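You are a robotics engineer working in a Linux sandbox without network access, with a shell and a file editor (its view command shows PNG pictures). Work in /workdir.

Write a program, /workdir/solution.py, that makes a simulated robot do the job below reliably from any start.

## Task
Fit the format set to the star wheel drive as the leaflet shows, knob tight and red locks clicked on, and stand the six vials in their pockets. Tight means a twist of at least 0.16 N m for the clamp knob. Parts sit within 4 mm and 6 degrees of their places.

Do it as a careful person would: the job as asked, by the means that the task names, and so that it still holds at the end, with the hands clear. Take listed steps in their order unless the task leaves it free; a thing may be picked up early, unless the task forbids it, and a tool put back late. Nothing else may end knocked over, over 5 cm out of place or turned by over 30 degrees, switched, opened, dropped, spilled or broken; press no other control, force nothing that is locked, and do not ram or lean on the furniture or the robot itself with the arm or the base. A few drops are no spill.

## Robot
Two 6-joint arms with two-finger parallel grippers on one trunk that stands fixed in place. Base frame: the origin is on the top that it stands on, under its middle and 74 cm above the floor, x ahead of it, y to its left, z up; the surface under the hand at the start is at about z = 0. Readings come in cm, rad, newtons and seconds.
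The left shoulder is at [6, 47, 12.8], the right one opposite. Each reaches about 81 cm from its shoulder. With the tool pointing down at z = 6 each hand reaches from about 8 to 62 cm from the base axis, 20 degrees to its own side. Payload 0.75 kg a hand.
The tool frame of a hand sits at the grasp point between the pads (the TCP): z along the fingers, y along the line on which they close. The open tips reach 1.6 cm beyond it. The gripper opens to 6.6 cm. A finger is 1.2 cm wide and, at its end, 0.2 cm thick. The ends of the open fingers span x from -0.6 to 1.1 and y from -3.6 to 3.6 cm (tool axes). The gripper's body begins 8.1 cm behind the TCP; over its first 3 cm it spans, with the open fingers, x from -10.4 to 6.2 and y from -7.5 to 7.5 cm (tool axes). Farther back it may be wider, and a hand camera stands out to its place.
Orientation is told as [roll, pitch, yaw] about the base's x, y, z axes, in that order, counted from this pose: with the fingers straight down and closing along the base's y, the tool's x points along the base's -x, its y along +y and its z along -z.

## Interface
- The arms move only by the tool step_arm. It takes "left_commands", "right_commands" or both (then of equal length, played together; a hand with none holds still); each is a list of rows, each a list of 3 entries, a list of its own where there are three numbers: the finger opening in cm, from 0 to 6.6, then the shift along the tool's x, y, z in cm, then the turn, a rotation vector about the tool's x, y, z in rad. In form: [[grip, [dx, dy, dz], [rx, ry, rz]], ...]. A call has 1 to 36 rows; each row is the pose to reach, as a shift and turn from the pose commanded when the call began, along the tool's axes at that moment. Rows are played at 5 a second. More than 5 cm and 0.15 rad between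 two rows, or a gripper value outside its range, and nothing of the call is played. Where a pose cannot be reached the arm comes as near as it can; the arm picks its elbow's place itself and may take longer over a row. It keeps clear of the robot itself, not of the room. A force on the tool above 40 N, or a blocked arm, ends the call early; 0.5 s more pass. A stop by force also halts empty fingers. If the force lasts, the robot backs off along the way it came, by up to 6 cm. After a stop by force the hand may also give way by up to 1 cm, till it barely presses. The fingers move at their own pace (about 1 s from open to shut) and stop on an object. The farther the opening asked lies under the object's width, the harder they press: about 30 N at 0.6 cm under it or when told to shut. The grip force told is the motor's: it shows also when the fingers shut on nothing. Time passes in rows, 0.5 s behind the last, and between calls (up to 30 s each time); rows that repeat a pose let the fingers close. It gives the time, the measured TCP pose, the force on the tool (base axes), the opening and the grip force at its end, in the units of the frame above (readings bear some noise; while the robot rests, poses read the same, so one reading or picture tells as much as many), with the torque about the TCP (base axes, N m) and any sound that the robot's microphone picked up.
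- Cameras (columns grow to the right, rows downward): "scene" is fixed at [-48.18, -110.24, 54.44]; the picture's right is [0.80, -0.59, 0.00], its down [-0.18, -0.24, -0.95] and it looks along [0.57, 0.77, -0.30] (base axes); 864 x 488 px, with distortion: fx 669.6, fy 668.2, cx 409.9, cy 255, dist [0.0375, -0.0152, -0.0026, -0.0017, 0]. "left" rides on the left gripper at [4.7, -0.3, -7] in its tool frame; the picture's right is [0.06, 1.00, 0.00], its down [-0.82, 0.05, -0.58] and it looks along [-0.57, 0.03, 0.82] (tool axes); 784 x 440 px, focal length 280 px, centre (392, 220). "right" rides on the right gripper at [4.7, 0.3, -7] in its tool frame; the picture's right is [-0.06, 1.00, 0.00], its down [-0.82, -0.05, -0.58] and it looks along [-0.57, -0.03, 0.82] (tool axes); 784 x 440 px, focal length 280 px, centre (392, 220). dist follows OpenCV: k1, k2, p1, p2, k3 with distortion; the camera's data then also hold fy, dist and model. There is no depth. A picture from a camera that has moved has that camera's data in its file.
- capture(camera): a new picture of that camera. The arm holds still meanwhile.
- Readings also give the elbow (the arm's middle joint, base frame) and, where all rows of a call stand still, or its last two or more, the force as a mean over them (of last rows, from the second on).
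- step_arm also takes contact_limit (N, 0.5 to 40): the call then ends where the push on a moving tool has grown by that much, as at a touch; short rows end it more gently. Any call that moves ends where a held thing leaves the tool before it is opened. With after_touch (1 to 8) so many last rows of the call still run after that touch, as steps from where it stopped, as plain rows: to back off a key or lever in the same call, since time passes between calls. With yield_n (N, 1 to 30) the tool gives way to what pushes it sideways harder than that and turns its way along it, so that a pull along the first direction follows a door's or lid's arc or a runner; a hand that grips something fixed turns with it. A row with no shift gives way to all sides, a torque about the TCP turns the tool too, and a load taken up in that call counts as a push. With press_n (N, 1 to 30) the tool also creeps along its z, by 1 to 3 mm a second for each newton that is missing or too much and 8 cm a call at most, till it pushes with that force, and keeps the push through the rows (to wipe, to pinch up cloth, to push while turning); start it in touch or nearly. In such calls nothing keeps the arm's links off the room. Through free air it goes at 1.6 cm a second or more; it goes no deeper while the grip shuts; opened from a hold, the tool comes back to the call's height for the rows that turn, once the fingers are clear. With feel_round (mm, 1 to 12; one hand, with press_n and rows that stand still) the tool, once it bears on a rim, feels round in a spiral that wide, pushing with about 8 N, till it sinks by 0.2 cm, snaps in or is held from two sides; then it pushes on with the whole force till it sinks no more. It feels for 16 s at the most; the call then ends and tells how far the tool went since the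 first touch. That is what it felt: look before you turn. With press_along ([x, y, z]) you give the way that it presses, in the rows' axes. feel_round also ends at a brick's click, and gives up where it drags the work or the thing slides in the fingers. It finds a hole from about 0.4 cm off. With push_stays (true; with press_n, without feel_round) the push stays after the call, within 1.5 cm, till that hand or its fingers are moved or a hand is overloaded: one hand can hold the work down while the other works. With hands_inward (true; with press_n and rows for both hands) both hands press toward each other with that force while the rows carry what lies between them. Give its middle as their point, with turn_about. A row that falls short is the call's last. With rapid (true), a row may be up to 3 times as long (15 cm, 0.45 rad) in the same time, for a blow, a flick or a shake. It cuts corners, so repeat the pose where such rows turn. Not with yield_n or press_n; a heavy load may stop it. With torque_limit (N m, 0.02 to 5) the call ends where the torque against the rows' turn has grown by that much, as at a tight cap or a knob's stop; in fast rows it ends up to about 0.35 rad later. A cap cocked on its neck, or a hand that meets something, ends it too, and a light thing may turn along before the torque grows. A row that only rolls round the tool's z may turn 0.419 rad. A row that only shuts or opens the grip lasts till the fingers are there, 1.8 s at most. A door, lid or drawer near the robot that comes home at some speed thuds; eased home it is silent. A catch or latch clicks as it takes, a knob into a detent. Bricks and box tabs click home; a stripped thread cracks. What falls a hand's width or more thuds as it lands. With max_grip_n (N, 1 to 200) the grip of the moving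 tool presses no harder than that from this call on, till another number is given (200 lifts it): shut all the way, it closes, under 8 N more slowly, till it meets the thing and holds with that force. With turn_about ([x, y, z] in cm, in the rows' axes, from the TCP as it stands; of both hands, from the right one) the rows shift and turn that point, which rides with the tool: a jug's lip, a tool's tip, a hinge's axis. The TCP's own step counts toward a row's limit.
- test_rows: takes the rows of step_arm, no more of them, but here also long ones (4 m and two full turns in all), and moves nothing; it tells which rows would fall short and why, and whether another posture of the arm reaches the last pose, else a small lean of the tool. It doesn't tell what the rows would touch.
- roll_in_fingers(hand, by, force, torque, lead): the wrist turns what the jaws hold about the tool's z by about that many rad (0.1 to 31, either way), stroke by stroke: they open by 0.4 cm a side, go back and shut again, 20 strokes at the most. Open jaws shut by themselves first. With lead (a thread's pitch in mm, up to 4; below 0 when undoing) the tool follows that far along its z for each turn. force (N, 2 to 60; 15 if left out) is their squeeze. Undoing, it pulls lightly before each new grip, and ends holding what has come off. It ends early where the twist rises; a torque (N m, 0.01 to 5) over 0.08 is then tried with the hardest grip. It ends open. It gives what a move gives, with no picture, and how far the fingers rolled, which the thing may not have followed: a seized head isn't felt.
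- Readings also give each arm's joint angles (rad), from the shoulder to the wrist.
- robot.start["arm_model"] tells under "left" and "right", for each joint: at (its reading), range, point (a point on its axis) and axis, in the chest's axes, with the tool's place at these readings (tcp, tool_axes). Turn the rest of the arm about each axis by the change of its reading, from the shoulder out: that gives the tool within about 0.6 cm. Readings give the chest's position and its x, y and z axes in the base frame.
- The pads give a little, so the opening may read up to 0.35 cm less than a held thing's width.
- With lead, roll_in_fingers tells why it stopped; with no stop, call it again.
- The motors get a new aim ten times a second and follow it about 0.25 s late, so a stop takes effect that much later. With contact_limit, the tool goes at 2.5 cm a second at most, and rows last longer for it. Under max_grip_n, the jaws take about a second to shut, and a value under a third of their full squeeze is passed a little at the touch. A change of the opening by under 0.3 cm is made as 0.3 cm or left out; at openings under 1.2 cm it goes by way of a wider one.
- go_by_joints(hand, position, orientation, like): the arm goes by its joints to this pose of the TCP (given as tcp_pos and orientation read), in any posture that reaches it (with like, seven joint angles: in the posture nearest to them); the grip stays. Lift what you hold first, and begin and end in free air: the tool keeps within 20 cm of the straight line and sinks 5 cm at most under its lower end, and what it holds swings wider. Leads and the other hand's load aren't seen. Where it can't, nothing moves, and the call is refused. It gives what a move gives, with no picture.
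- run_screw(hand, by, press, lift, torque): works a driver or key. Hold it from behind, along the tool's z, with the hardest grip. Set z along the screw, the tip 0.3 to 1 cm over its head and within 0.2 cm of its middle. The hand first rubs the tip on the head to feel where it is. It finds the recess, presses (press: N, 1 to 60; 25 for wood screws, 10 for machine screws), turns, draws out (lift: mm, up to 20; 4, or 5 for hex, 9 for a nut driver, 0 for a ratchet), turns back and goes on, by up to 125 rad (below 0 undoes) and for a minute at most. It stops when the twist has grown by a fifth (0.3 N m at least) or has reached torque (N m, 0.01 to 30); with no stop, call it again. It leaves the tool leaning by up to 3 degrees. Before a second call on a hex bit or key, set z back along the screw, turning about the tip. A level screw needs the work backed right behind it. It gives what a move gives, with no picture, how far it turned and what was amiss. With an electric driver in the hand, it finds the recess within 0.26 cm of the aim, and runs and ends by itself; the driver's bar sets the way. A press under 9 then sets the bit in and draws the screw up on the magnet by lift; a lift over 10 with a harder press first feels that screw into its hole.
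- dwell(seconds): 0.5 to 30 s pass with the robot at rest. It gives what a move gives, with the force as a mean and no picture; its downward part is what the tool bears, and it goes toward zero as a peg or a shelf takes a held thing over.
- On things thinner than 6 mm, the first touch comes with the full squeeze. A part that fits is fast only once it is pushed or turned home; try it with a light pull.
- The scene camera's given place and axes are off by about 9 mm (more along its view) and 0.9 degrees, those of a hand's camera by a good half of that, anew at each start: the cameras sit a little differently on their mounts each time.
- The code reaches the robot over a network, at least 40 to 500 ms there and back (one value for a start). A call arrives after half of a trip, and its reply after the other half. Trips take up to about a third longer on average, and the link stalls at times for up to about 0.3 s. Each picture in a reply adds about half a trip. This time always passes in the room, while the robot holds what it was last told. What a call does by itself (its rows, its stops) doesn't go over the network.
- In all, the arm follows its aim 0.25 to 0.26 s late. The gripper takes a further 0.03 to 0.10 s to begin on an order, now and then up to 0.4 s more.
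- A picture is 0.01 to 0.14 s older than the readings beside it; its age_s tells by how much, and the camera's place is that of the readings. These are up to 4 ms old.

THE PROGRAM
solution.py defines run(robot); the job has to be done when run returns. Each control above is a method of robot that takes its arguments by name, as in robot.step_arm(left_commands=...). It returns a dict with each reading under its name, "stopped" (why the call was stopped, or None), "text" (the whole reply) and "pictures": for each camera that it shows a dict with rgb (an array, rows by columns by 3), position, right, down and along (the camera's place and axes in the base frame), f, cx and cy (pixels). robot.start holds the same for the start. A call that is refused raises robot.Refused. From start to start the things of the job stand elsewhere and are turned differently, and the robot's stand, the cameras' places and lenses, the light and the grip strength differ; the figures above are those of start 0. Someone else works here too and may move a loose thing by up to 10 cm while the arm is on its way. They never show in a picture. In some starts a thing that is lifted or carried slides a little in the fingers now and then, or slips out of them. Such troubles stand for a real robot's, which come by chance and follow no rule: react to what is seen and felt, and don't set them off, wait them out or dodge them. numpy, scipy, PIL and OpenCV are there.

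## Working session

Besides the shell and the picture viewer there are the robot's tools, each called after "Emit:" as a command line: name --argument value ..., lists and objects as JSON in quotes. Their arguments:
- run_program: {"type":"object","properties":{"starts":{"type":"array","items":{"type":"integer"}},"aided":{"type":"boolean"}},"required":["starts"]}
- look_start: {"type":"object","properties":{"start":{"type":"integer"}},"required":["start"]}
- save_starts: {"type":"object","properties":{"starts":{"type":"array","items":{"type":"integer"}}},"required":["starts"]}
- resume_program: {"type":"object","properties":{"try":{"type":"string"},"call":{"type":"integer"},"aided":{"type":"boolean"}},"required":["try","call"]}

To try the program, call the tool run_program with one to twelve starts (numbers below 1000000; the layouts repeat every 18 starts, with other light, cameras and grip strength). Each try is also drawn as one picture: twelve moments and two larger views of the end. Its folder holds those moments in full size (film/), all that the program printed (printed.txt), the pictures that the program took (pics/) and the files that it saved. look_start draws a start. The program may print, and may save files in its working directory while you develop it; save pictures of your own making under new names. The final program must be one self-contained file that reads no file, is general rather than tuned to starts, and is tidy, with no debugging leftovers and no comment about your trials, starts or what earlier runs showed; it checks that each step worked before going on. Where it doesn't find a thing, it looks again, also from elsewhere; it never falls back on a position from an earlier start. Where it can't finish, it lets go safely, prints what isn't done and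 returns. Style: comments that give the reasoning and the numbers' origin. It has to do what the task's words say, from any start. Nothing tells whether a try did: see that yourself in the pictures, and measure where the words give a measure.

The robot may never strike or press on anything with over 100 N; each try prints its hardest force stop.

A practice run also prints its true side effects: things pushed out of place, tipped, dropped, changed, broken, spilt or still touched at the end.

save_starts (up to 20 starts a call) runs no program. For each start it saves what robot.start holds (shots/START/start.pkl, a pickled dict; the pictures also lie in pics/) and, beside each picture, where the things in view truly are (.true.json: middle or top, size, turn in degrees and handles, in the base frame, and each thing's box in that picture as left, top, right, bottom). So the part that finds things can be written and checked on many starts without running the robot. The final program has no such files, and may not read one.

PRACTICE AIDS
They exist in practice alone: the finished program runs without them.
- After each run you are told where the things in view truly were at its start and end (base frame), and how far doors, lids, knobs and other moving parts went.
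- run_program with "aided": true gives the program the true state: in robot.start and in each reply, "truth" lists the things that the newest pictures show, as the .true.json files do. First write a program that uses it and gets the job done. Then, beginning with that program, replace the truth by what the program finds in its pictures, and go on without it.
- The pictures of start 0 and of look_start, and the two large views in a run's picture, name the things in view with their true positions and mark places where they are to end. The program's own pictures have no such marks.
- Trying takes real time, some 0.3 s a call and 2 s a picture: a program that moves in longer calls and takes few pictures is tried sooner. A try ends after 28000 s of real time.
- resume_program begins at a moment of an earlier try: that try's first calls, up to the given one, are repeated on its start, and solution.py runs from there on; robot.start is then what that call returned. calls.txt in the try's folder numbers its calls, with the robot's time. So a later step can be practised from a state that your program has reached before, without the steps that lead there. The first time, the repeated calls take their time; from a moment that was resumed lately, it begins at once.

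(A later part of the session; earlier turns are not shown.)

```bash
cd /workdir; cat src/a_geom.py src/b_shape.py src/c_parts.py
```

```text
"""Fits the format set to the star wheel drive, in the leaflet's order.

The hand cameras first calibrate both arms on the drive's plate. Then each part is found by fitting a
model of its edges to their pictures, taken, measured in the fingers, lowered into its seat and looked
at once more. A step that fails raises Trouble, upon which the part is sought and fitted anew.
"""

import contextlib
import copy
import functools
import itertools

import cv2
import numpy as np
from numpy import cos, pi, sin
from numpy.linalg import inv, norm

# ---------------------------------------------------------------- geometry
# Lengths are in cm, angles in rad; a pose is a 4 x 4 matrix in the base frame.

UP = np.array([0., 0., 1.])


def rot(vector):
    return cv2.Rodrigues(np.asarray(vector, float))[0]


def rotvec(R):
    """The rotation vector of R, exact also for the smallest turns."""
    v = np.array([R[2, 1] - R[1, 2], R[0, 2] - R[2, 0], R[1, 0] - R[0, 1]]) / 2
    s, c = norm(v), (np.trace(R) - 1) / 2
    if c < -0.9:
        return cv2.Rodrigues(np.ascontiguousarray(R))[0].ravel()
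    return v if s < 1e-9 else v * np.arctan2(s, c) / s


def rx(a):
    return np.array([[1, 0, 0], [0, cos(a), -sin(a)], [0, sin(a), cos(a)]])


def ry(a):
    return np.array([[cos(a), 0, sin(a)], [0, 1, 0], [-sin(a), 0, cos(a)]])


def rz(a):
    return np.array([[cos(a), -sin(a), 0], [sin(a), cos(a), 0], [0, 0, 1]])


def pose(p=(0, 0, 0), R=None):
    T = np.eye(4)
    T[:3, 3] = p
    if R is not None:
        T[:3, :3] = R
    return T


def apply(T, points):
    return np.asarray(points, float) @ T[:3, :3].T + T[:3, 3]


def nudge(T, step):
    """T shifted by step[:3] and turned about its own origin by step[3:], in base axes."""
    return pose(T[:3, 3] + step[:3], rot(step[3:]) @ T[:3, :3])


def gap(A, B):
    """The nudge that takes B to A."""
    return np.r_[A[:3, 3] - B[:3, 3], rotvec(A[:3, :3] @ B[:3, :3].T)]


def lifted(T, height):
    return pose(UP * height) @ T


def wrap(a, period=2 * pi):
    return (a + period / 2) % period - period / 2


def heading(v):
    return np.arctan2(v[1], v[0])


def lean_of(T):
    """The angle between a pose's z axis and straight up."""
    return np.arccos(np.clip(T[2, 2], -1, 1))


def tool_turn(yaw, tilt=0.0):
    """Tool axes with the camera looking toward yaw and the fingers raised that way by tilt."""
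    return rz(yaw) @ ry(pi - tilt)


# ---------------------------------------------------------------- shapes

def circle(radius, centre=(0, 0), n=32):
    a = np.arange(n) * 2 * pi / n
    return np.c_[cos(a), sin(a)] * radius + centre


def rectangle(half_x, half_y):
    return np.array([[1, 1], [-1, 1], [-1, -1], [1, -1]]) * [half_x, half_y]


def polar(radius, angles):
    return np.c_[cos(angles), sin(angles)] * radius


class Prism:
    """An outline (anticlockwise) with holes, drawn out from z0 to z1. Every model is a list of these."""

    def __init__(self, outline, z0, z1, holes=(), pitch=0.3, edges='top bottom sides'):
        self.z0, self.z1, self.pitch, self.edges = z0, z1, pitch, edges
        self.loops = [np.asarray(outline, float)] + [np.asarray(h, float)[::-1] for h in holes]
        self.a = np.vstack(self.loops)
        self.d = np.vstack([np.roll(loop, -1, 0) - loop for loop in self.loops])
        self.rims = [self._spread(loop) for loop in self.loops]

    def _spread(self, loop):
        """Points at even steps along a loop, with its direction there."""
        d = np.roll(loop, -1, 0) - loop
        length = norm(d, axis=1)
        ends = np.cumsum(length)
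        n = max(10, int(ends[-1] / self.pitch))
        s = (np.arange(n) + 0.5) * ends[-1] / n
        k = np.searchsorted(ends, s)
        along = d[k] / length[k, None]
        return loop[k] + along * (s - ends[k] + length[k])[:, None], along

    def lines(self, eye):
        """Rows of (point, direction) on the edges that face the eye."""
        found = []
        for number, (p, along) in enumerate(self.rims):
            to_eye = eye[:2] - p
            facing = along[:, 1] * to_eye[:, 0] - along[:, 0] * to_eye[:, 1] > 0
            for name, z, open_face in (('top', self.z1, eye[2] > self.z1), ('bottom', self.z0, eye[2] < self.z0)):
                if name in self.edges and (open_face or number == 0):
                    k = facing | open_face
                    found.append(np.c_[p[k], np.full(k.sum(), z), along[k], np.zeros(k.sum())])
        if 'sides' in self.edges:
            corners = self.loops[0]
            d = self.d[:len(corners)] / norm(self.d[:len(corners)], axis=1)[:, None]
            to_eye = eye[:2] - corners
            facing = d[:, 1] * to_eye[:, 0] - d[:, 0] * to_eye[:, 1] > 0
            before = np.roll(facing, 1)
            sharp = (d * np.roll(d, 1, 0)).sum(1) < 0.7
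            n = max(1, int((self.z1 - self.z0) / min(self.pitch, 0.4)))
            for z in self.z0 + (np.arange(n) + 0.5) / n * (self.z1 - self.z0):
                p = corners[(facing != before) | (facing & sharp)]
                found.append(np.c_[p, np.tile([z, 0, 0, 1], (len(p), 1))])
        return np.vstack(found) if found else np.zeros((0, 6))

    def hides(self, points, eye):
        """Which points the eye can't see for this prism: the ray crosses a wall, or is inside at half height."""
        ray = eye - points
        ray /= norm(ray, axis=1)[:, None]
        rise = np.where(abs(ray[:, 2]) < 1e-6, 1e-6, ray[:, 2])
        span = np.sort([(self.z0 + 0.02 - points[:, 2]) / rise, (self.z1 - 0.02 - points[:, 2]) / rise], axis=0)
        # The first 0.25 cm of a ray are left out, so that an edge doesn't hide behind its own wall.
        near, far = np.maximum(span[0], 0.25)[:, None], span[1][:, None]
        to = self.a - points[:, None, :2]
        cross = ray[:, :1] * self.d[:, 1] - ray[:, 1:2] * self.d[:, 0] + 1e-12
        t = (to[..., 0] * self.d[:, 1] - to[..., 1] * self.d[:, 0]) / cross
        s = (to[..., 0] * ray[:, 1:2] - to[..., 1] * ray[:, :1]) / cross
        hit = (s >= 0) & (s < 1)
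        through_wall = (hit & (t > near) & (t < far)).any(1)
        inside = (hit & (t > (near + far) / 2)).sum(1) % 2 == 1
        return (far[:, 0] > near[:, 0]) & (through_wall | inside)

    def beside(self, points):
        """How far points lie outside the outline, seen from above; below 0 inside."""
        n = len(self.loops[0])
        to, d = points[:, None, :2] - self.a[:n], self.d[:n]
        t = np.clip((to * d).sum(2) / (d * d).sum(1), 0, 1)
        s = to[..., 1] / (d[:, 1] + 1e-12)
        inside = ((s >= 0) & (s < 1) & (s * d[:, 0] > to[..., 0])).sum(1) % 2
        return norm(to - t[..., None] * d, axis=2).min(1) * (1 - 2 * inside)

    def distance(self, points):
        """How far points lie outside the solid; below 0 inside."""
        out = np.array([self.beside(points), np.maximum(self.z0 - points[:, 2], points[:, 2] - self.z1)])
        return norm(np.maximum(out, 0), axis=0) + np.minimum(out.max(0), 0)

    def skin(self):
        """Points along its two rims."""
        p = self.rims[0][0]
        p = p[::len(p) // 24 + 1]
        return np.vstack([np.c_[p, np.full(len(p), z)] for z in (self.z0, self.z1)])


class Cylinder(Prism):
    def __init__(self, radius, z0, z1, centre=(0, 0), **options):
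        super().__init__(circle(radius, centre, 48 if radius > 1 else 24), z0, z1, **options)
        self.radius, self.centre = radius, centre

    def beside(self, points):
        return norm(points[:, :2] - self.centre, axis=1) - self.radius


class Wires:
    """Straight edges that hide nothing, given as (from, to, number of points)."""

    def __init__(self, lines):
        rows = []
        for a, b, n in lines:
            a, b = np.asarray(a, float), np.asarray(b, float)
            rows += [np.r_[a + (b - a) * t, (b - a) / norm(b - a)] for t in np.linspace(0.08, 0.92, n)]
        self.rows = np.array(rows)

    def lines(self, eye):
        return self.rows

    def hides(self, points, eye):
        return np.zeros(len(points), bool)


def visible_edges(model, X, eye, screens=()):
    """The edges of the model at X that the eye sees, in the model's frame. Screens are (model, pose) in the way."""
    local = apply(inv(X), eye)
    edges = np.vstack([prism.lines(local) for prism in model])
    for other, Y in [(model, X), *screens]:
        for prism in other:
            edges = edges[~prism.hides(apply(inv(Y) @ X, edges[:, :3]), apply(inv(Y), eye))]
    return edges


# ---------------------------------------------------------------- the parts
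# Sizes were measured from close pictures, to about 0.1 mm. The drive's frame has its origin on the
# table under the shaft, and its y toward a guide.

PLATE_TOP = 1.2
SHAFT_TOP, STUD_TOP = 6.3, 8.5         # the shaft's last 0.4 cm are a chamfer
KNOB_START, KNOB_HOME = 8.0, 7.25      # where the knob's thread takes, and where it meets the washer
KNOB_PITCH = 0.125
POST_SHOULDER, POST_TOP = 2.78, 5.38
POSTS = rectangle(5.78, 7.4)
PLATE = ([Prism(rectangle(9.09, 12.36), 0, PLATE_TOP, pitch=1.2, edges='top'),
          Prism(rectangle(0.697, 0.697), PLATE_TOP, SHAFT_TOP - 0.4, pitch=0.45),
          Cylinder(0.386, SHAFT_TOP, STUD_TOP, edges='top sides')]
         + [Cylinder(0.797, PLATE_TOP, POST_SHOULDER, c, pitch=0.45) for c in POSTS]
         + [Cylinder(0.392, POST_SHOULDER, POST_TOP, c, edges='top sides') for c in POSTS]
         + [Cylinder(0.2, PLATE_TOP, PLATE_TOP + 0.04, c, edges='top') for c in rectangle(8.03, 11.34)])
POCKET_CIRCLE, GUIDE_CIRCLE = 6.41, 9.39


def star(outer=6.81, pocket=1.65):
    """A wheel's outline: eight round pockets in a disc, the first one on the x axis."""
    mouth = np.arccos((outer ** 2 + POCKET_CIRCLE ** 2 - pocket ** 2) / (2 * outer * POCKET_CIRCLE))
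    lip = np.arccos((outer ** 2 - POCKET_CIRCLE ** 2 - pocket ** 2) / (2 * POCKET_CIRCLE * pocket))
    one = np.vstack([polar(pocket, np.linspace(-lip, lip - 2 * pi, 13)) + [POCKET_CIRCLE, 0],
                     polar(outer, np.linspace(mouth, pi / 4 - mouth, 4)[1:-1])])
    return np.vstack([one @ rz(k * pi / 4)[:2, :2].T for k in range(8)])


def band(n):
    """A guide's outline, with the origin in the middle of the band and x away from the wheel."""
    angles = np.linspace(-0.978, 0.978, n)
    return np.vstack([polar(10.71, angles), polar(8.07, angles[::-1])]) - [GUIDE_CIRCLE, 0]


def lobes():
    angles = np.arange(72) * 2 * pi / 72
    return polar((1.98 + 0.17 * cos(6 * angles))[:, None], angles)


def dots(radius, z, n, first=0.0):
    return np.c_[polar(radius, first + np.arange(n) * 2 * pi / n), np.full(n, z)]


class Kind:
    """A kind of part. Its frame has the origin under its middle, and z up as it is fitted.

    model gives its edges and solid its bulk; it looks the same after a turn by period (0: after any turn).
    The points in marks show its colour: ranges of brightness, red to green and blue to green, each against
    the table's grey, and for white parts of brightness against the surroundings.
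    leans are the angles of its axis at which it may lie besides upright.
    The fingers take it where it is width wide, at the height hold, which lies depth behind their tips;
    they come from one of the directions in grips.
    """

    def __init__(self, name, count, model, marks, colour, leans=(), period=0.0, solid=None,
                 width=0, hold=0, depth=0, grips=range(0, 360, 15)):
        self.name, self.count, self.model, self.solid = name, count, model, solid or model
        self.marks, self.colour, self.leans, self.period = marks, np.array(colour), leans, period
        self.width, self.hold, self.depth, self.grips = width, hold, depth, np.radians(grips)
        self.skin = np.vstack([prism.skin() for prism in self.solid])
        self.height, self.radius = self.skin[:, 2].max(), norm(self.skin[:, :2], axis=1).max()

    def lowest(self, X):
        points = apply(X, self.skin)
        return points[points[:, 2].argmin()]


GREY = [(0.85, 1.25), (0.72, 1.2)]
PROPPED = (0.3, 0.5)     # a flat part with one edge on the plate or the board

RING = Kind('bronze ring', 1, [Cylinder(2.2, 0, 0.8, holes=[circle(1.03)], pitch=0.25)],
            dots(1.6, 0.7, 8), [(0.2, 2), (1.2, 1.9), (0, 0.72)], leans=PROPPED,
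            width=4.4, hold=0.47, depth=0.35)
WASHER = Kind('washer', 1, [Cylinder(1.89, 0, 0.8, holes=[circle(0.43)], pitch=0.2)],
              dots(1.15, 0.7, 6), [(0.3, 3), *GREY], leans=PROPPED,
              width=3.8, hold=0.47, depth=0.35)
WHEEL = Kind('star wheel', 2,
             [Prism(star(), 0, 0.79, pitch=0.5), Cylinder(2.05, 0.79, 2.2, holes=[rectangle(0.72, 0.72)])],
             np.vstack([dots(1.5, 2.1, 4), dots(5.8, 0.7, 8, pi / 8)]), [(0.2, 2), (0, 0.85), (1.3, 9)], period=pi / 2,
             width=4.1, hold=1.55, depth=0.55)
GUIDE = Kind('guide', 2,
             [Prism(band(33), 0, 1.4, [circle(0.41, (7.4 - GUIDE_CIRCLE, y), 16) for y in (-5.78, 5.78)])],
             np.c_[polar(GUIDE_CIRCLE, np.array([0, -0.85, 0.85, -0.5, 0.5, -0.25, 0.25])) - [GUIDE_CIRCLE, 0], [1.4] * 7],
             [(0.7, 3), *GREY, (1.1, 99)], period=2 * pi,
             width=2.64, hold=0.8, depth=0.55, grips=(45, 65, 90, 115, 135, 225, 245, 270, 295, 315))
# On its side the knob rests on two lobes, alone or with the edge of its boss, which gives 68 degrees.
# The boss runs out into the head without an edge.
KNOB = Kind('knob', 1,
            [Prism(lobes(), 1.95, 3.15, pitch=0.25),
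             Cylinder(1.11, 0, 1.95, holes=[circle(0.39)], pitch=0.25, edges='bottom sides')],
            np.vstack([[0, 0, 2.5], [0, 0, 0.6], dots(1.5, 2.5, 6)]), [(0, 0.8), *GREY],
            leans=(1.19, pi / 2, pi), period=pi / 3,
            width=4.0, hold=2.5, depth=0.55, grips=range(0, 360, 30))
# A lock can come to rest on the 45 degree chamfer of its top.
LOCK = Kind('lock', 4,
            [Cylinder(1.095, 0, 1.85, holes=[circle(0.41)], pitch=0.2), Cylinder(0.81, 1.85, 2.2, pitch=0.2, edges='top')],
            np.vstack([[0, 0, 1.2], dots(0.6, 1.2, 4)]), [(0.15, 2), (1.7, 99), (0.65, 1.5)], leans=(pi / 2, 3 * pi / 4, pi),
            width=2.2, hold=1.1, depth=0.7)
# Of a vial only the cap and the label have clear edges; the rest is glass.
VIAL = Kind('vial', 6, [Cylinder(1.09, 7.5, 7.8, pitch=0.2), Cylinder(1.52, 2.0, 4.66)],
            np.vstack([[0, 0, 7.7], dots(0.7, 7.7, 4)]), [(0.25, 2), (0, 0.78), (0, 0.82)], leans=(pi / 2,),
            solid=[Cylinder(1.5, 0, 6.5), Cylinder(1.1, 6.5, 7.8)], width=3.0, hold=5.1, depth=0.7)
KINDS = [WHEEL, GUIDE, RING, LOCK, VIAL, KNOB, WASHER]     # those that are hardest to mistake come first

# What else stands on the table: the leaflet, an A3 card that leans back 25 degrees on a stand (its
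# frame lies at the middle of its foot), and a black board.
LEAFLET_TOP = 29.7 * np.array([sin(0.44), 0, cos(0.44)])
LEAFLET = [Wires([([0, -21, 0.2], [0, 21, 0.2], 40)] + [([0, y, 0.2], LEAFLET_TOP + [0, y, 0], 25) for y in (-21, 21)])]
LEAFLET_BULK = [Prism([[0, 0], [20, 0], [14, 27.5], [12.6, 27.5]], -21, 21)]   # drawn from the side
BOARD = Kind('board', 1,
             [Prism(rectangle(11, 4), 0, 1.2, pitch=0.8), Cylinder(0.95, 1.2, 1.75, (7.5, 0)), Cylinder(0.38, 1.2, 1.75)],
             np.c_[np.vstack([[[-3, 0], [3, 0]], rectangle(10, 3), rectangle(5, 3)]), [1.2] * 10],
             [(0, 0.7), *GREY], period=2 * pi)

# The corners of a finger's outline as its own camera sees it, in tool axes, with y counted from the pad.
FINGER_OUTLINE = np.array([[1.58, 1.81, -2.2], [0.83, 0.17, 1.6], [0.83, -0.03, 1.63], [-0.18, 0.0, 1.62],
                           [-1.86, 0.46, -3.0]])
FINGER_TIP = 1.62


def finger_model(opening):
    lines = []
    for side in (-1, 1):
        knuckle, tip_outer, tip_near, tip_far, root = (FINGER_OUTLINE + [0, opening / 2, 0]) * [1, side, 1]
        lines += [(tip_outer, knuckle, 20), (tip_near, tip_far, 8), (tip_far, root, 20)]
    return [Wires(lines)]


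@functools.cache
def hand_points(opening):
    """Points on the hand in tool axes, each with the room that it needs. The body is as the task gives it."""
    rows = []
    for z in (FINGER_TIP, 1.0, 0.3, -0.5, -1.3, -2.2, -3.3, -4.5, -6):
        back = FINGER_TIP - z
        for x in np.linspace(-0.2 - 0.36 * back, 0.85 + 0.2 * back, 3):
            for y in (0, min(0.2 + 0.43 * back, 3)):
                rows += [[x, side * (opening / 2 + y), z, 0.06 * back] for side in (-1, 1)]
    for x in np.linspace(-10.4, 6.2, 8):
        for y in np.linspace(-1, 1, 7) * (7.5 if abs(x) < 4 else 3):
            rows += [[x, y, z, 0.7] for z in (-8.1, -11.1, -14)]
    rows += [[0, 0, z, 6] for z in (-17, -20)]
    return np.array(rows)
```

```bash
cd /workdir; cat src/e_arm.py src/i_travel.py
```

```text
# ---------------------------------------------------------------- the arms

OPEN = 6.6
JOINTS = [0, 1, 3, 4, 5, 6]   # the third of the seven readings is a joint that these arms don't have
STIFFNESS = np.array([27, 165, 141, 6.5, 23, 6.5])     # of the joints in N m a rad, as the arm gives way to a push


class Trouble(Exception):
    """A step didn't work; it may be tried again."""


class Arm:
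    """One arm. Its joints are counted alike for both arms: waist, shoulder, elbow, roll, pitch, roll.

    The motors' readings are off by a constant angle in each joint, and the camera sits a little off on
    its mount. Calibration finds both; every pose that goes in or out here is a true one.
    """

    def __init__(self, robot, name):
        self.robot, self.name = robot, name
        self.side = 1 if name == 'left' else -1
        model, chest = robot.start['arm_model'][name], np.array(robot.start['chest position'])
        shoulder, elbow, wrist = np.array(model['point'])[[1, 3, 5]]
        self.shoulder = shoulder + chest
        self.upper, self.fore, self.hand = norm(elbow - shoulder), norm(wrist - elbow), norm(model['tcp'] - wrist)
        self.crank = np.arccos((elbow - shoulder)[2] / self.upper) - model['at'][1]
        self.limits = np.array(model['range'])[JOINTS]
        s = self.side
        axes = np.array([[0.06 * s, -0.818, -0.573], [0.998, 0.049 * s, 0.035 * s], [0, -0.574, 0.819]])
        self.given_mount = pose([4.7, -0.3 * s, -7], rot(rotvec(axes)))
        self.errors = np.zeros(17)     # 6 joint offsets, the camera's nudge on its mount, the base's shift and lean
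        self.biases = []               # of the TCP readings against the poses that come with the pictures
        self.grey = None               # the table's colour in this arm's camera
        self.grip = OPEN
        self.load = self.hold = self.width = None      # the thing in the fingers, its pose in tool axes, its width
        self.barred = []               # poses at which the robot wouldn't let it go, for its own body
        self.heard = ''                # the sounds since this was last emptied
        self.read(robot.start)
        self.lag = np.zeros(6)         # how far each joint's command leads its reading

    # -- kinematics

    def forward(self, q):
        base = rz(q[0])
        R = base @ ry(q[1] + q[2])
        wrist = self.shoulder + base @ ry(q[1] + self.crank) @ UP * self.upper + R[:, 2] * self.fore
        R = R @ rz(q[3]) @ ry(q[4]) @ rz(q[5])
        return pose(wrist + R[:, 2] * self.hand, R)

    def inverse(self, T):
        """The joints for a pose, elbow up and wrist unflipped; too far a pose gets the stretched arm."""
        w = T[:3, 3] - T[:3, 2] * self.hand - self.shoulder
        a, b = self.upper, self.fore
        d = np.clip(norm(w), 5, a + b - 0.01)
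        upper = np.arctan2(norm(w[:2]), w[2]) - np.arccos((a * a + d * d - b * b) / (2 * a * d))
        q = [heading(w), upper - self.crank, np.arccos((d * d - a * a - b * b) / (2 * a * b)) + self.crank]
        R = (rz(q[0]) @ ry(q[1] + q[2])).T @ T[:3, :3]
        return np.r_[q, np.arctan2(R[1, 2], R[0, 2]), np.arccos(np.clip(R[2, 2], -1, 1)), np.arctan2(R[2, 1], -R[2, 0])]

    def base(self, errors):
        return pose(self.shoulder + errors[12:15], rot([*errors[15:], 0])) @ pose(-self.shoulder)

    def tool_at(self, q, errors=None):
        errors = self.errors if errors is None else errors
        return self.base(errors) @ self.forward(q + errors[:6])

    def mount(self, errors=None):
        return nudge(self.given_mount, (self.errors if errors is None else errors)[6:12])

    def joints_for(self, T):
        return self.inverse(inv(self.base(self.errors)) @ T) - self.errors[:6]

    def stretch(self, T):
        """The wrist's distance from the shoulder; the arm is straight at 60.6."""
        return norm(T[:3, 3] - T[:3, 2] * self.hand - self.shoulder)

    def reaches(self, T, stretch=57.5):
        """Near full stretch the joints' friction reads as 30 N and more, and the hand can't be guided."""
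        if self.stretch(T) > stretch:
            return False
        q = self.joints_for(T)
        return bool((q > self.limits[:, 0] + 0.1).all() and (q < self.limits[:, 1] - 0.1).all()
                    and q[4] > 0.3 and abs(q[3]) < 1.6 and self.elbow_is_clear(q))

    def elbow_is_clear(self, q, slack=0.0):
        """A folded arm leans back. On the left a wall stands beside the table, so there the block at the
        top of the upper arm (10 cm wide, 5 deep) stays within 13 cm of the shoulder."""
        corners = np.array([[-2.5, 5, 32.5], [-2.5, -5, 32.5]]) @ (rz(q[0]) @ ry(q[1])).T
        return self.side < 0 or corners[:, 1].max() < 13 + slack

    @property
    def tool(self):
        return self.tool_at(self.q)

    @property
    def held(self):
        """The pose of the thing in the fingers."""
        return self.tool @ self.hold

    @property
    def grips(self):
        """Whether the fingers stand as wide as the thing: the pads give by up to 0.35 cm."""
        return -0.65 < self.opening - self.width < 0.5

    # -- readings

    def read(self, reply):
        roll, pitch, yaw = reply[self.name + '_orientation']
        self.reading = pose(reply[self.name + '_tcp_pos'], rz(yaw) @ ry(pitch) @ rx(roll) @ ry(pi))
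        bias = np.median(self.biases, 0) if self.biases else np.zeros(6)
        self.q = self.inverse(nudge(self.reading, bias))
        self.opening = reply[self.name + '_opening']
        self.twist = float(np.dot(reply[self.name + '_ft_torque'], -self.reading[:3, 2]))     # against a clockwise roll
        self.heard += reply.get('heard') or ''

    def look(self):
        picture = self.robot.capture(camera=self.name)['pictures'][self.name]
        axes = np.array([picture['right'], picture['down'], picture['along']]).T
        read = pose(picture['position'], rot(rotvec(axes))) @ inv(self.given_mount)
        self.biases.append(gap(read, self.reading))
        view = View(picture, None)
        view.arm, view.q, view.opening = self, self.inverse(read), self.opening
        return self.place(view)

    def place(self, view):
        """Gives one of this arm's views its pose, by what is known of the errors now."""
        view.tool = self.tool_at(view.q)
        view.camera = view.tool @ self.mount()
        view.block_fingers(view.tool, view.opening)
        return view

    # -- motion

    def play_band(self, q):
        """How far each joint's command must lead for it to move down and up: its friction, as measured.

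        The shoulder's grows with the reach, as it then carries more.
        """
        reach = self.upper * sin(q[1] + self.crank) + self.fore * sin(q[1] + q[2])
        shoulder = (-0.012 - 0.0007 * max(reach - 28, -8), 0.014 - 0.0002 * (reach - 28))
        return np.array([[-0.003, shoulder[0], -0.009, -0.003, -0.004, -0.004],
                         [0.003, shoulder[1], 0.007, 0.003, 0.004, 0.004]])

    def leads(self, path):
        """The commands that make the joints follow a path, and the last one's lead."""
        turned_at, lag, commands = self.q, self.lag, []
        for q in path:
            low, high = self.play_band(q)
            moved = q - turned_at
            wanted = np.where(moved > 0.001, high, np.where(moved < -0.001, low, lag))
            lag = lag + np.clip(wanted - lag, -0.02, 0.02) if len(commands) < len(path) - 1 else wanted
            turned_at = np.where(abs(moved) > 0.001, q, turned_at)
            commands.append(q + lag)
        return commands, lag

    def play(self, rows, command, **options):
        try:
            reply = self.robot.step_arm(**{self.name + '_commands': rows}, **options)
        except self.robot.Refused as refusal:
            raise Trouble(f'a move was refused ({refusal})') from refusal
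        self.read(reply)
        # After a stop, or a row that falls short, the robot commands the pose that it has come to.
        self.lag = np.zeros(6) if reply['stopped'] or 'out of reach' in reply['text'] else command - self.q
        return reply

    def rows(self, commands):
        """The rows that lead to these commanded joints, counted from the present command."""
        back = inv(self.forward(self.q + self.lag))
        steps = [back @ self.forward(q) for q in commands]
        return [[float(self.grip), T[:3, 3].tolist(), rotvec(T[:3, :3]).tolist()] for T in steps]

    def send(self, commands):
        return self.play(self.rows(commands), commands[-1])

    def is_barred(self, poses):
        """Whether the robot would stop short of one of these poses, to keep clear of its own body."""
        rows = self.rows([self.joints_for(T) for T in poses])
        return "robot's body" in self.robot.test_rows(**{self.name + '_commands': rows})['text']

    def follow(self, path):
        """Goes through free air along these joints, one set a row, with the friction allowed for."""
        while len(path):
            # A call has 36 rows at most, and a row's rotation vector can't pass half a turn.
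            turns = [norm(gap(self.forward(q), self.reading)[3:]) for q in path[:35]]
            n = next((k for k, turn in enumerate(turns) if turn > 2.8), len(turns))
            part, path, begin = path[:n], path[n:], self.q
            commands, lag = self.leads(part)
            reply = self.send(commands if len(path) else commands + commands[-1:])
            if reply['stopped'] or norm(gap(self.forward(self.q), self.forward(part[-1]))[:3]) > 3:
                raise Trouble(f'the {self.name} arm was held up ({reply["stopped"]})')
            # A joint that has moved stands at the edge of its band, wherever the command was thought to be.
            slid = (abs(self.q - begin) > 0.006) & ((self.q - begin) * lag > 0)
            self.lag = np.where(slid, lag, self.eased())

    def rows_between(self, at, length, turn, speed):
        """Joints along at(0..1), eased in and out, at no more than speed cm and 0.12 rad a row."""
        n = int(1.2 * max(length / speed, turn / 0.12)) + 1
        t = np.arange(1, n + 1) / n
        return [at(s) for s in t - 0.2 * sin(2 * pi * t) / (2 * pi)]

    def line(self, begin, goal, speed=2.5):
        """The joints on the straight way between two poses."""
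        step = gap(goal, begin)
        return self.rows_between(lambda s: self.joints_for(nudge(begin, step * s)),
                                 norm(step[:3]), norm(step[3:]), speed)

    def move(self, goal, speed=2.5):
        self.follow(self.line(self.tool, goal, speed))

    def swing(self, begin, end):
        """The joints on the way between two sets, never lower than the straight line between their ends."""
        heights = [self.tool_at(q)[2, 3] for q in (begin, end)]

        def at(s):
            q = begin + (end - begin) * s
            T = self.tool_at(q)
            return self.joints_for(lifted(T, max(0, heights[0] + (heights[1] - heights[0]) * s - T[2, 3])))

        way = [self.tool_at(at(s)) for s in np.linspace(0, 1, 13)]
        steps = np.array([gap(a, b) for a, b in zip(way, way[1:])])
        return self.rows_between(at, 12 * norm(steps[:, :3], axis=1).max(), 12 * norm(steps[:, 3:], axis=1).max(), 3.4)

        self.relax()
        self.grip = opening
        return self.send([self.q + self.lag])

    def sink(self, goal, speed):
        """Goes straight toward a pose that may lie beyond a touch. Each cm beyond it presses with about 5 N."""
        return self.send(self.leads(self.line(self.tool, goal, speed))[0])

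    def eased(self):
        """The commands' lead without any push."""
        return np.clip(self.lag, *self.play_band(self.q))

    def glide(self, command, rest=0):
        """Brings the command there in steps of 0.03 rad at most, and keeps it for rest rows more."""
        now = self.q + self.lag
        return self.send([*np.linspace(now, command, int(abs(command - now).max() / 0.03) + 3)[1:]] + [command] * rest)

    def relax(self):
        """Takes every push off, so that the hand neither jumps nor creeps when the fingers move."""
        return self.glide(self.q + self.play_band(self.q).mean(0))

    def bearing_down(self, goal, force):
        """The command that keeps the load right over goal, at its present height, and presses it down with force N.

        A command that just lies lower would also push it outward, by a third as much: the joints give way unevenly.
        """
        q = self.joints_for(lifted(goal, self.held[2, 3] - goal[2, 3]) @ inv(self.hold))
        heights = np.array([(self.tool_at(q + step) @ self.hold)[2, 3] for step in np.eye(7, 6) * 1e-3])
        levers = (heights[:6] - heights[6]) / 1e-3 / 100
        return q + self.eased() - force * levers / STIFFNESS

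    def rub(self, goal, reach, rows, twist):
        """Scans a patch reach cm to every side of goal under a push of 4 N: the waist sweeps, the wrist shakes.

        The shoulder and the elbow stick and then jump, so they are left out. The commands go 1.6 times as
        far, as the soft joints follow only in part.
        """
        k = np.arange(1, rows + 1)
        steps = np.zeros((rows, 6))
        steps[:, 0] = 1.6 * reach / norm((self.tool[:3, 3] - self.shoulder)[:2]) * sin(2 * pi * k / rows)
        steps[:, 4] = (1.6 * reach / self.hand + 0.004) * np.array([0, 1, 1, 0, -1, -1])[k % 6]
        steps[:, 5] = twist * sin(2 * pi * k / 9)
        return self.send(self.bearing_down(goal, 4) + steps)

    def roll(self, angle, pace, **options):
        """Turns the last joint alone, by pace rad a row. Above 0 is clockwise, seen along the fingers."""
        turns = np.linspace(0, angle, int(abs(angle) / pace) + 2)[1:]
        rows = [[float(self.grip), [0, 0, 0], [0, 0, turn]] for turn in turns.tolist()]
        return self.play(rows, self.q + self.lag + np.eye(6)[5] * angle, **options)


# ---------------------------------------------------------------- getting about

SAFE_HEIGHT = 11.5   # a cm over the fitted knob, the highest thing but the leaflet


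def carried_points(arm):
    """The points of the hand and of what it holds."""
    points = hand_points(round(min(max(arm.opening, arm.grip), OPEN), 1))
    if arm.load:
        skin = apply(arm.hold, arm.load.kind.skin)
        points = np.vstack([points, np.c_[skin, np.zeros(len(skin))]])
    return points


def aloft(arm, T, floor, radius=np.inf):
    """T raised until all that the hand carries is above floor, and drawn in to radius from the waist.

    Where the arm couldn't hold the tool like that, it is tipped about the TCP.
    """
    out = (T[:3, 3] - arm.shoulder) * [1, 1, 0]
    pull = out * min(radius / norm(out) - 1, 0)
    points = carried_points(arm)[:, :3]
    for tip in sorted(np.arange(-0.8, 0.81, 0.1), key=abs):
        U = nudge(T, np.r_[pull, tip * np.cross(out, UP) / norm(out)])
        U = lifted(U, max(floor - apply(U, points)[:, 2].min(), 0))
        if arm.reaches(U, 58.8):
            return U
    return None


def way_to(arm, bodies, goal, rise=0.0):
    """Joints for a clear way to goal: rise cm straight up, then over everything, and down. None if there is none."""
    points = carried_points(arm)
    # A joint that was left at the end of its range comes off it first.
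    begin = lifted(arm.tool_at(np.clip(arm.q, arm.limits[:, 0] + 0.15, arm.limits[:, 1] - 0.15)), rise)
    up = arm.line(arm.tool, begin) + [arm.joints_for(begin)] if rise else []

    def is_clear(path, room):
        return all(arm.elbow_is_clear(q, 1.0) and (clearances(bodies, arm.tool_at(q), points) > room).all() for q in path)

    def room_at(T, wanted):
        """Where the hand begins or ends too near to something, it is enough that it comes no nearer."""
        return np.minimum(clearances(bodies, T, points) - 0.15, wanted)

    step = gap(goal, begin)
    if (norm(step[:2]) < 8 and norm(step[3:]) < 0.6
            and is_clear(arm.line(begin, goal, 1.0), room_at(begin, room_at(goal, 0.1)))):
        return up + arm.line(begin, goal, 1.5)
    for floor, radius in [(SAFE_HEIGHT + extra, r) for extra in (0, 3, 6, 12) for r in (np.inf, 50, 42, 33)]:
        stops = [aloft(arm, begin, floor), aloft(arm, begin, floor, radius),
                 aloft(arm, goal, floor, radius), aloft(arm, goal, floor)]
        if any(T is None for T in stops):
            continue
        joints = [arm.joints_for(T) for T in stops]
        over = [q for a, b in zip(joints, joints[1:]) if norm(a - b) > 0.001 for q in arm.swing(a, b)]
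        climb, descent = arm.line(begin, stops[0], 3.0), arm.line(stops[3], goal, 3.0)
        if (is_clear(over, room_at(stops[0], room_at(stops[3], 0.6)))
                and is_clear(climb, room_at(begin, 0)) and is_clear(descent, room_at(goal, 0))):
            return up + climb + over + descent
    return None


def viewpoint(arm, target, distance, yaw, tilt, row=110):
    """The tool's pose for a picture that shows target in that row of its middle column."""
    R = tool_turn(yaw, tilt)
    ray = R @ arm.mount()[:3, :3] @ np.array([0, (row - 220) / 280, 1])
    return pose(np.asarray(target) - ray / norm(ray) * distance - R @ arm.mount()[:3, 3], R)


def stand_off(arm, bodies, T, floor):
    """A pose 8 cm back along the fingers, or else straight up, and above floor: from there the camera sees what lies at T."""
    for back in (T @ pose([0, 0, -8]), lifted(T, 8)):
        raised = aloft(arm, back, floor)
        if raised is not None and clearances(bodies, raised, hand_points(OPEN)).min() > 0:
            return raised
    return lifted(T, 5)


class Lookout:
    """Chooses high viewpoints from which given spots on the table can be seen well."""

    def __init__(self, bench, samples):
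        """samples holds a view of each arm with open fingers: it tells which pixels they cover."""
        self.bench, self.dice = bench, np.random.default_rng(0)
        spots = np.array([[x, y, 1] for x in np.arange(-14, 80, 2.5) for y in np.arange(-66, 68, 2.5)])
        room = np.min([prism.distance(apply(body.back, spots)) for body in bench.fixtures()[1:] for prism in body.prisms], 0)
        self.spots = spots[bench.on_table(spots, 1) & (room > 1)]
        self.outlooks = [(view.arm, T, self.covered(view, T @ view.arm.mount()))
                         for view in samples for T in self.poses(view.arm)]

    def poses(self, arm):
        bodies = self.bench.fixtures()
        for bearing in -arm.side * np.arange(-0.25, 1.8, 0.25):
            for radius, height in ((20, 24), (30, 24), (38, 24), (45, 20)):
                for turn in np.arange(-2.4, 2.5, 0.8):
                    for tilt in (0, 0.35):
                        T = pose([*arm.shoulder[:2] + polar(radius, bearing)[0], height], tool_turn(bearing + turn, tilt))
                        if arm.reaches(T) and clearances(bodies, T, hand_points(OPEN)).min() > 2.5:
                            yield T

    def covered(self, view, camera):
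        """The spots that a camera sees with 2 cm around them, steeply, and at 6 pixels a cm or more."""
        view = copy.copy(view)
        view.camera = camera
        to = self.spots - view.eye
        good = (norm(to, axis=1) < 46) & (-to[:, 2] > 0.62 * norm(to, axis=1))
        for margin in ([2, 0, 0], [-2, 0, 0], [0, 2, 0], [0, -2, 0]):
            good &= view.shows(view.project(self.spots + margin))
        good[good] = self.bench.in_sight(self.spots[good], view.eye)
        return good

    def plan(self, wanted, most, earlier=()):
        """Up to most outlooks that see the most of the wanted spots, in an order with short ways.

        They keep 8 cm from the earlier views, so that what was hidden there comes into sight. A third of
        the outlooks is left out by chance, so that no search goes just like the last one.
        """
        fresh = [o for o in self.outlooks
                 if self.dice.random() > 1 / 3 and all(norm(o[1][:3, 3] - view.tool[:3, 3]) > 8 for view in earlier)]
        left, chosen = wanted.copy(), []
        while fresh and len(chosen) < most:
            # Of equal ones, the nearest to the spots is the best.
            arm, T, covered = max(fresh, key=lambda o: (1 - norm(self.spots[left & o[2]] - o[1][:3, 3], axis=1) / 150).sum())
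            if (left & covered).sum() < max(1, wanted.sum() // 200):
                break
            chosen.append((arm, T))
            left &= ~covered
        return sorted(chosen, key=lambda c: (c[0].side, c[0].side * c[0].joints_for(c[1])[0]))
```

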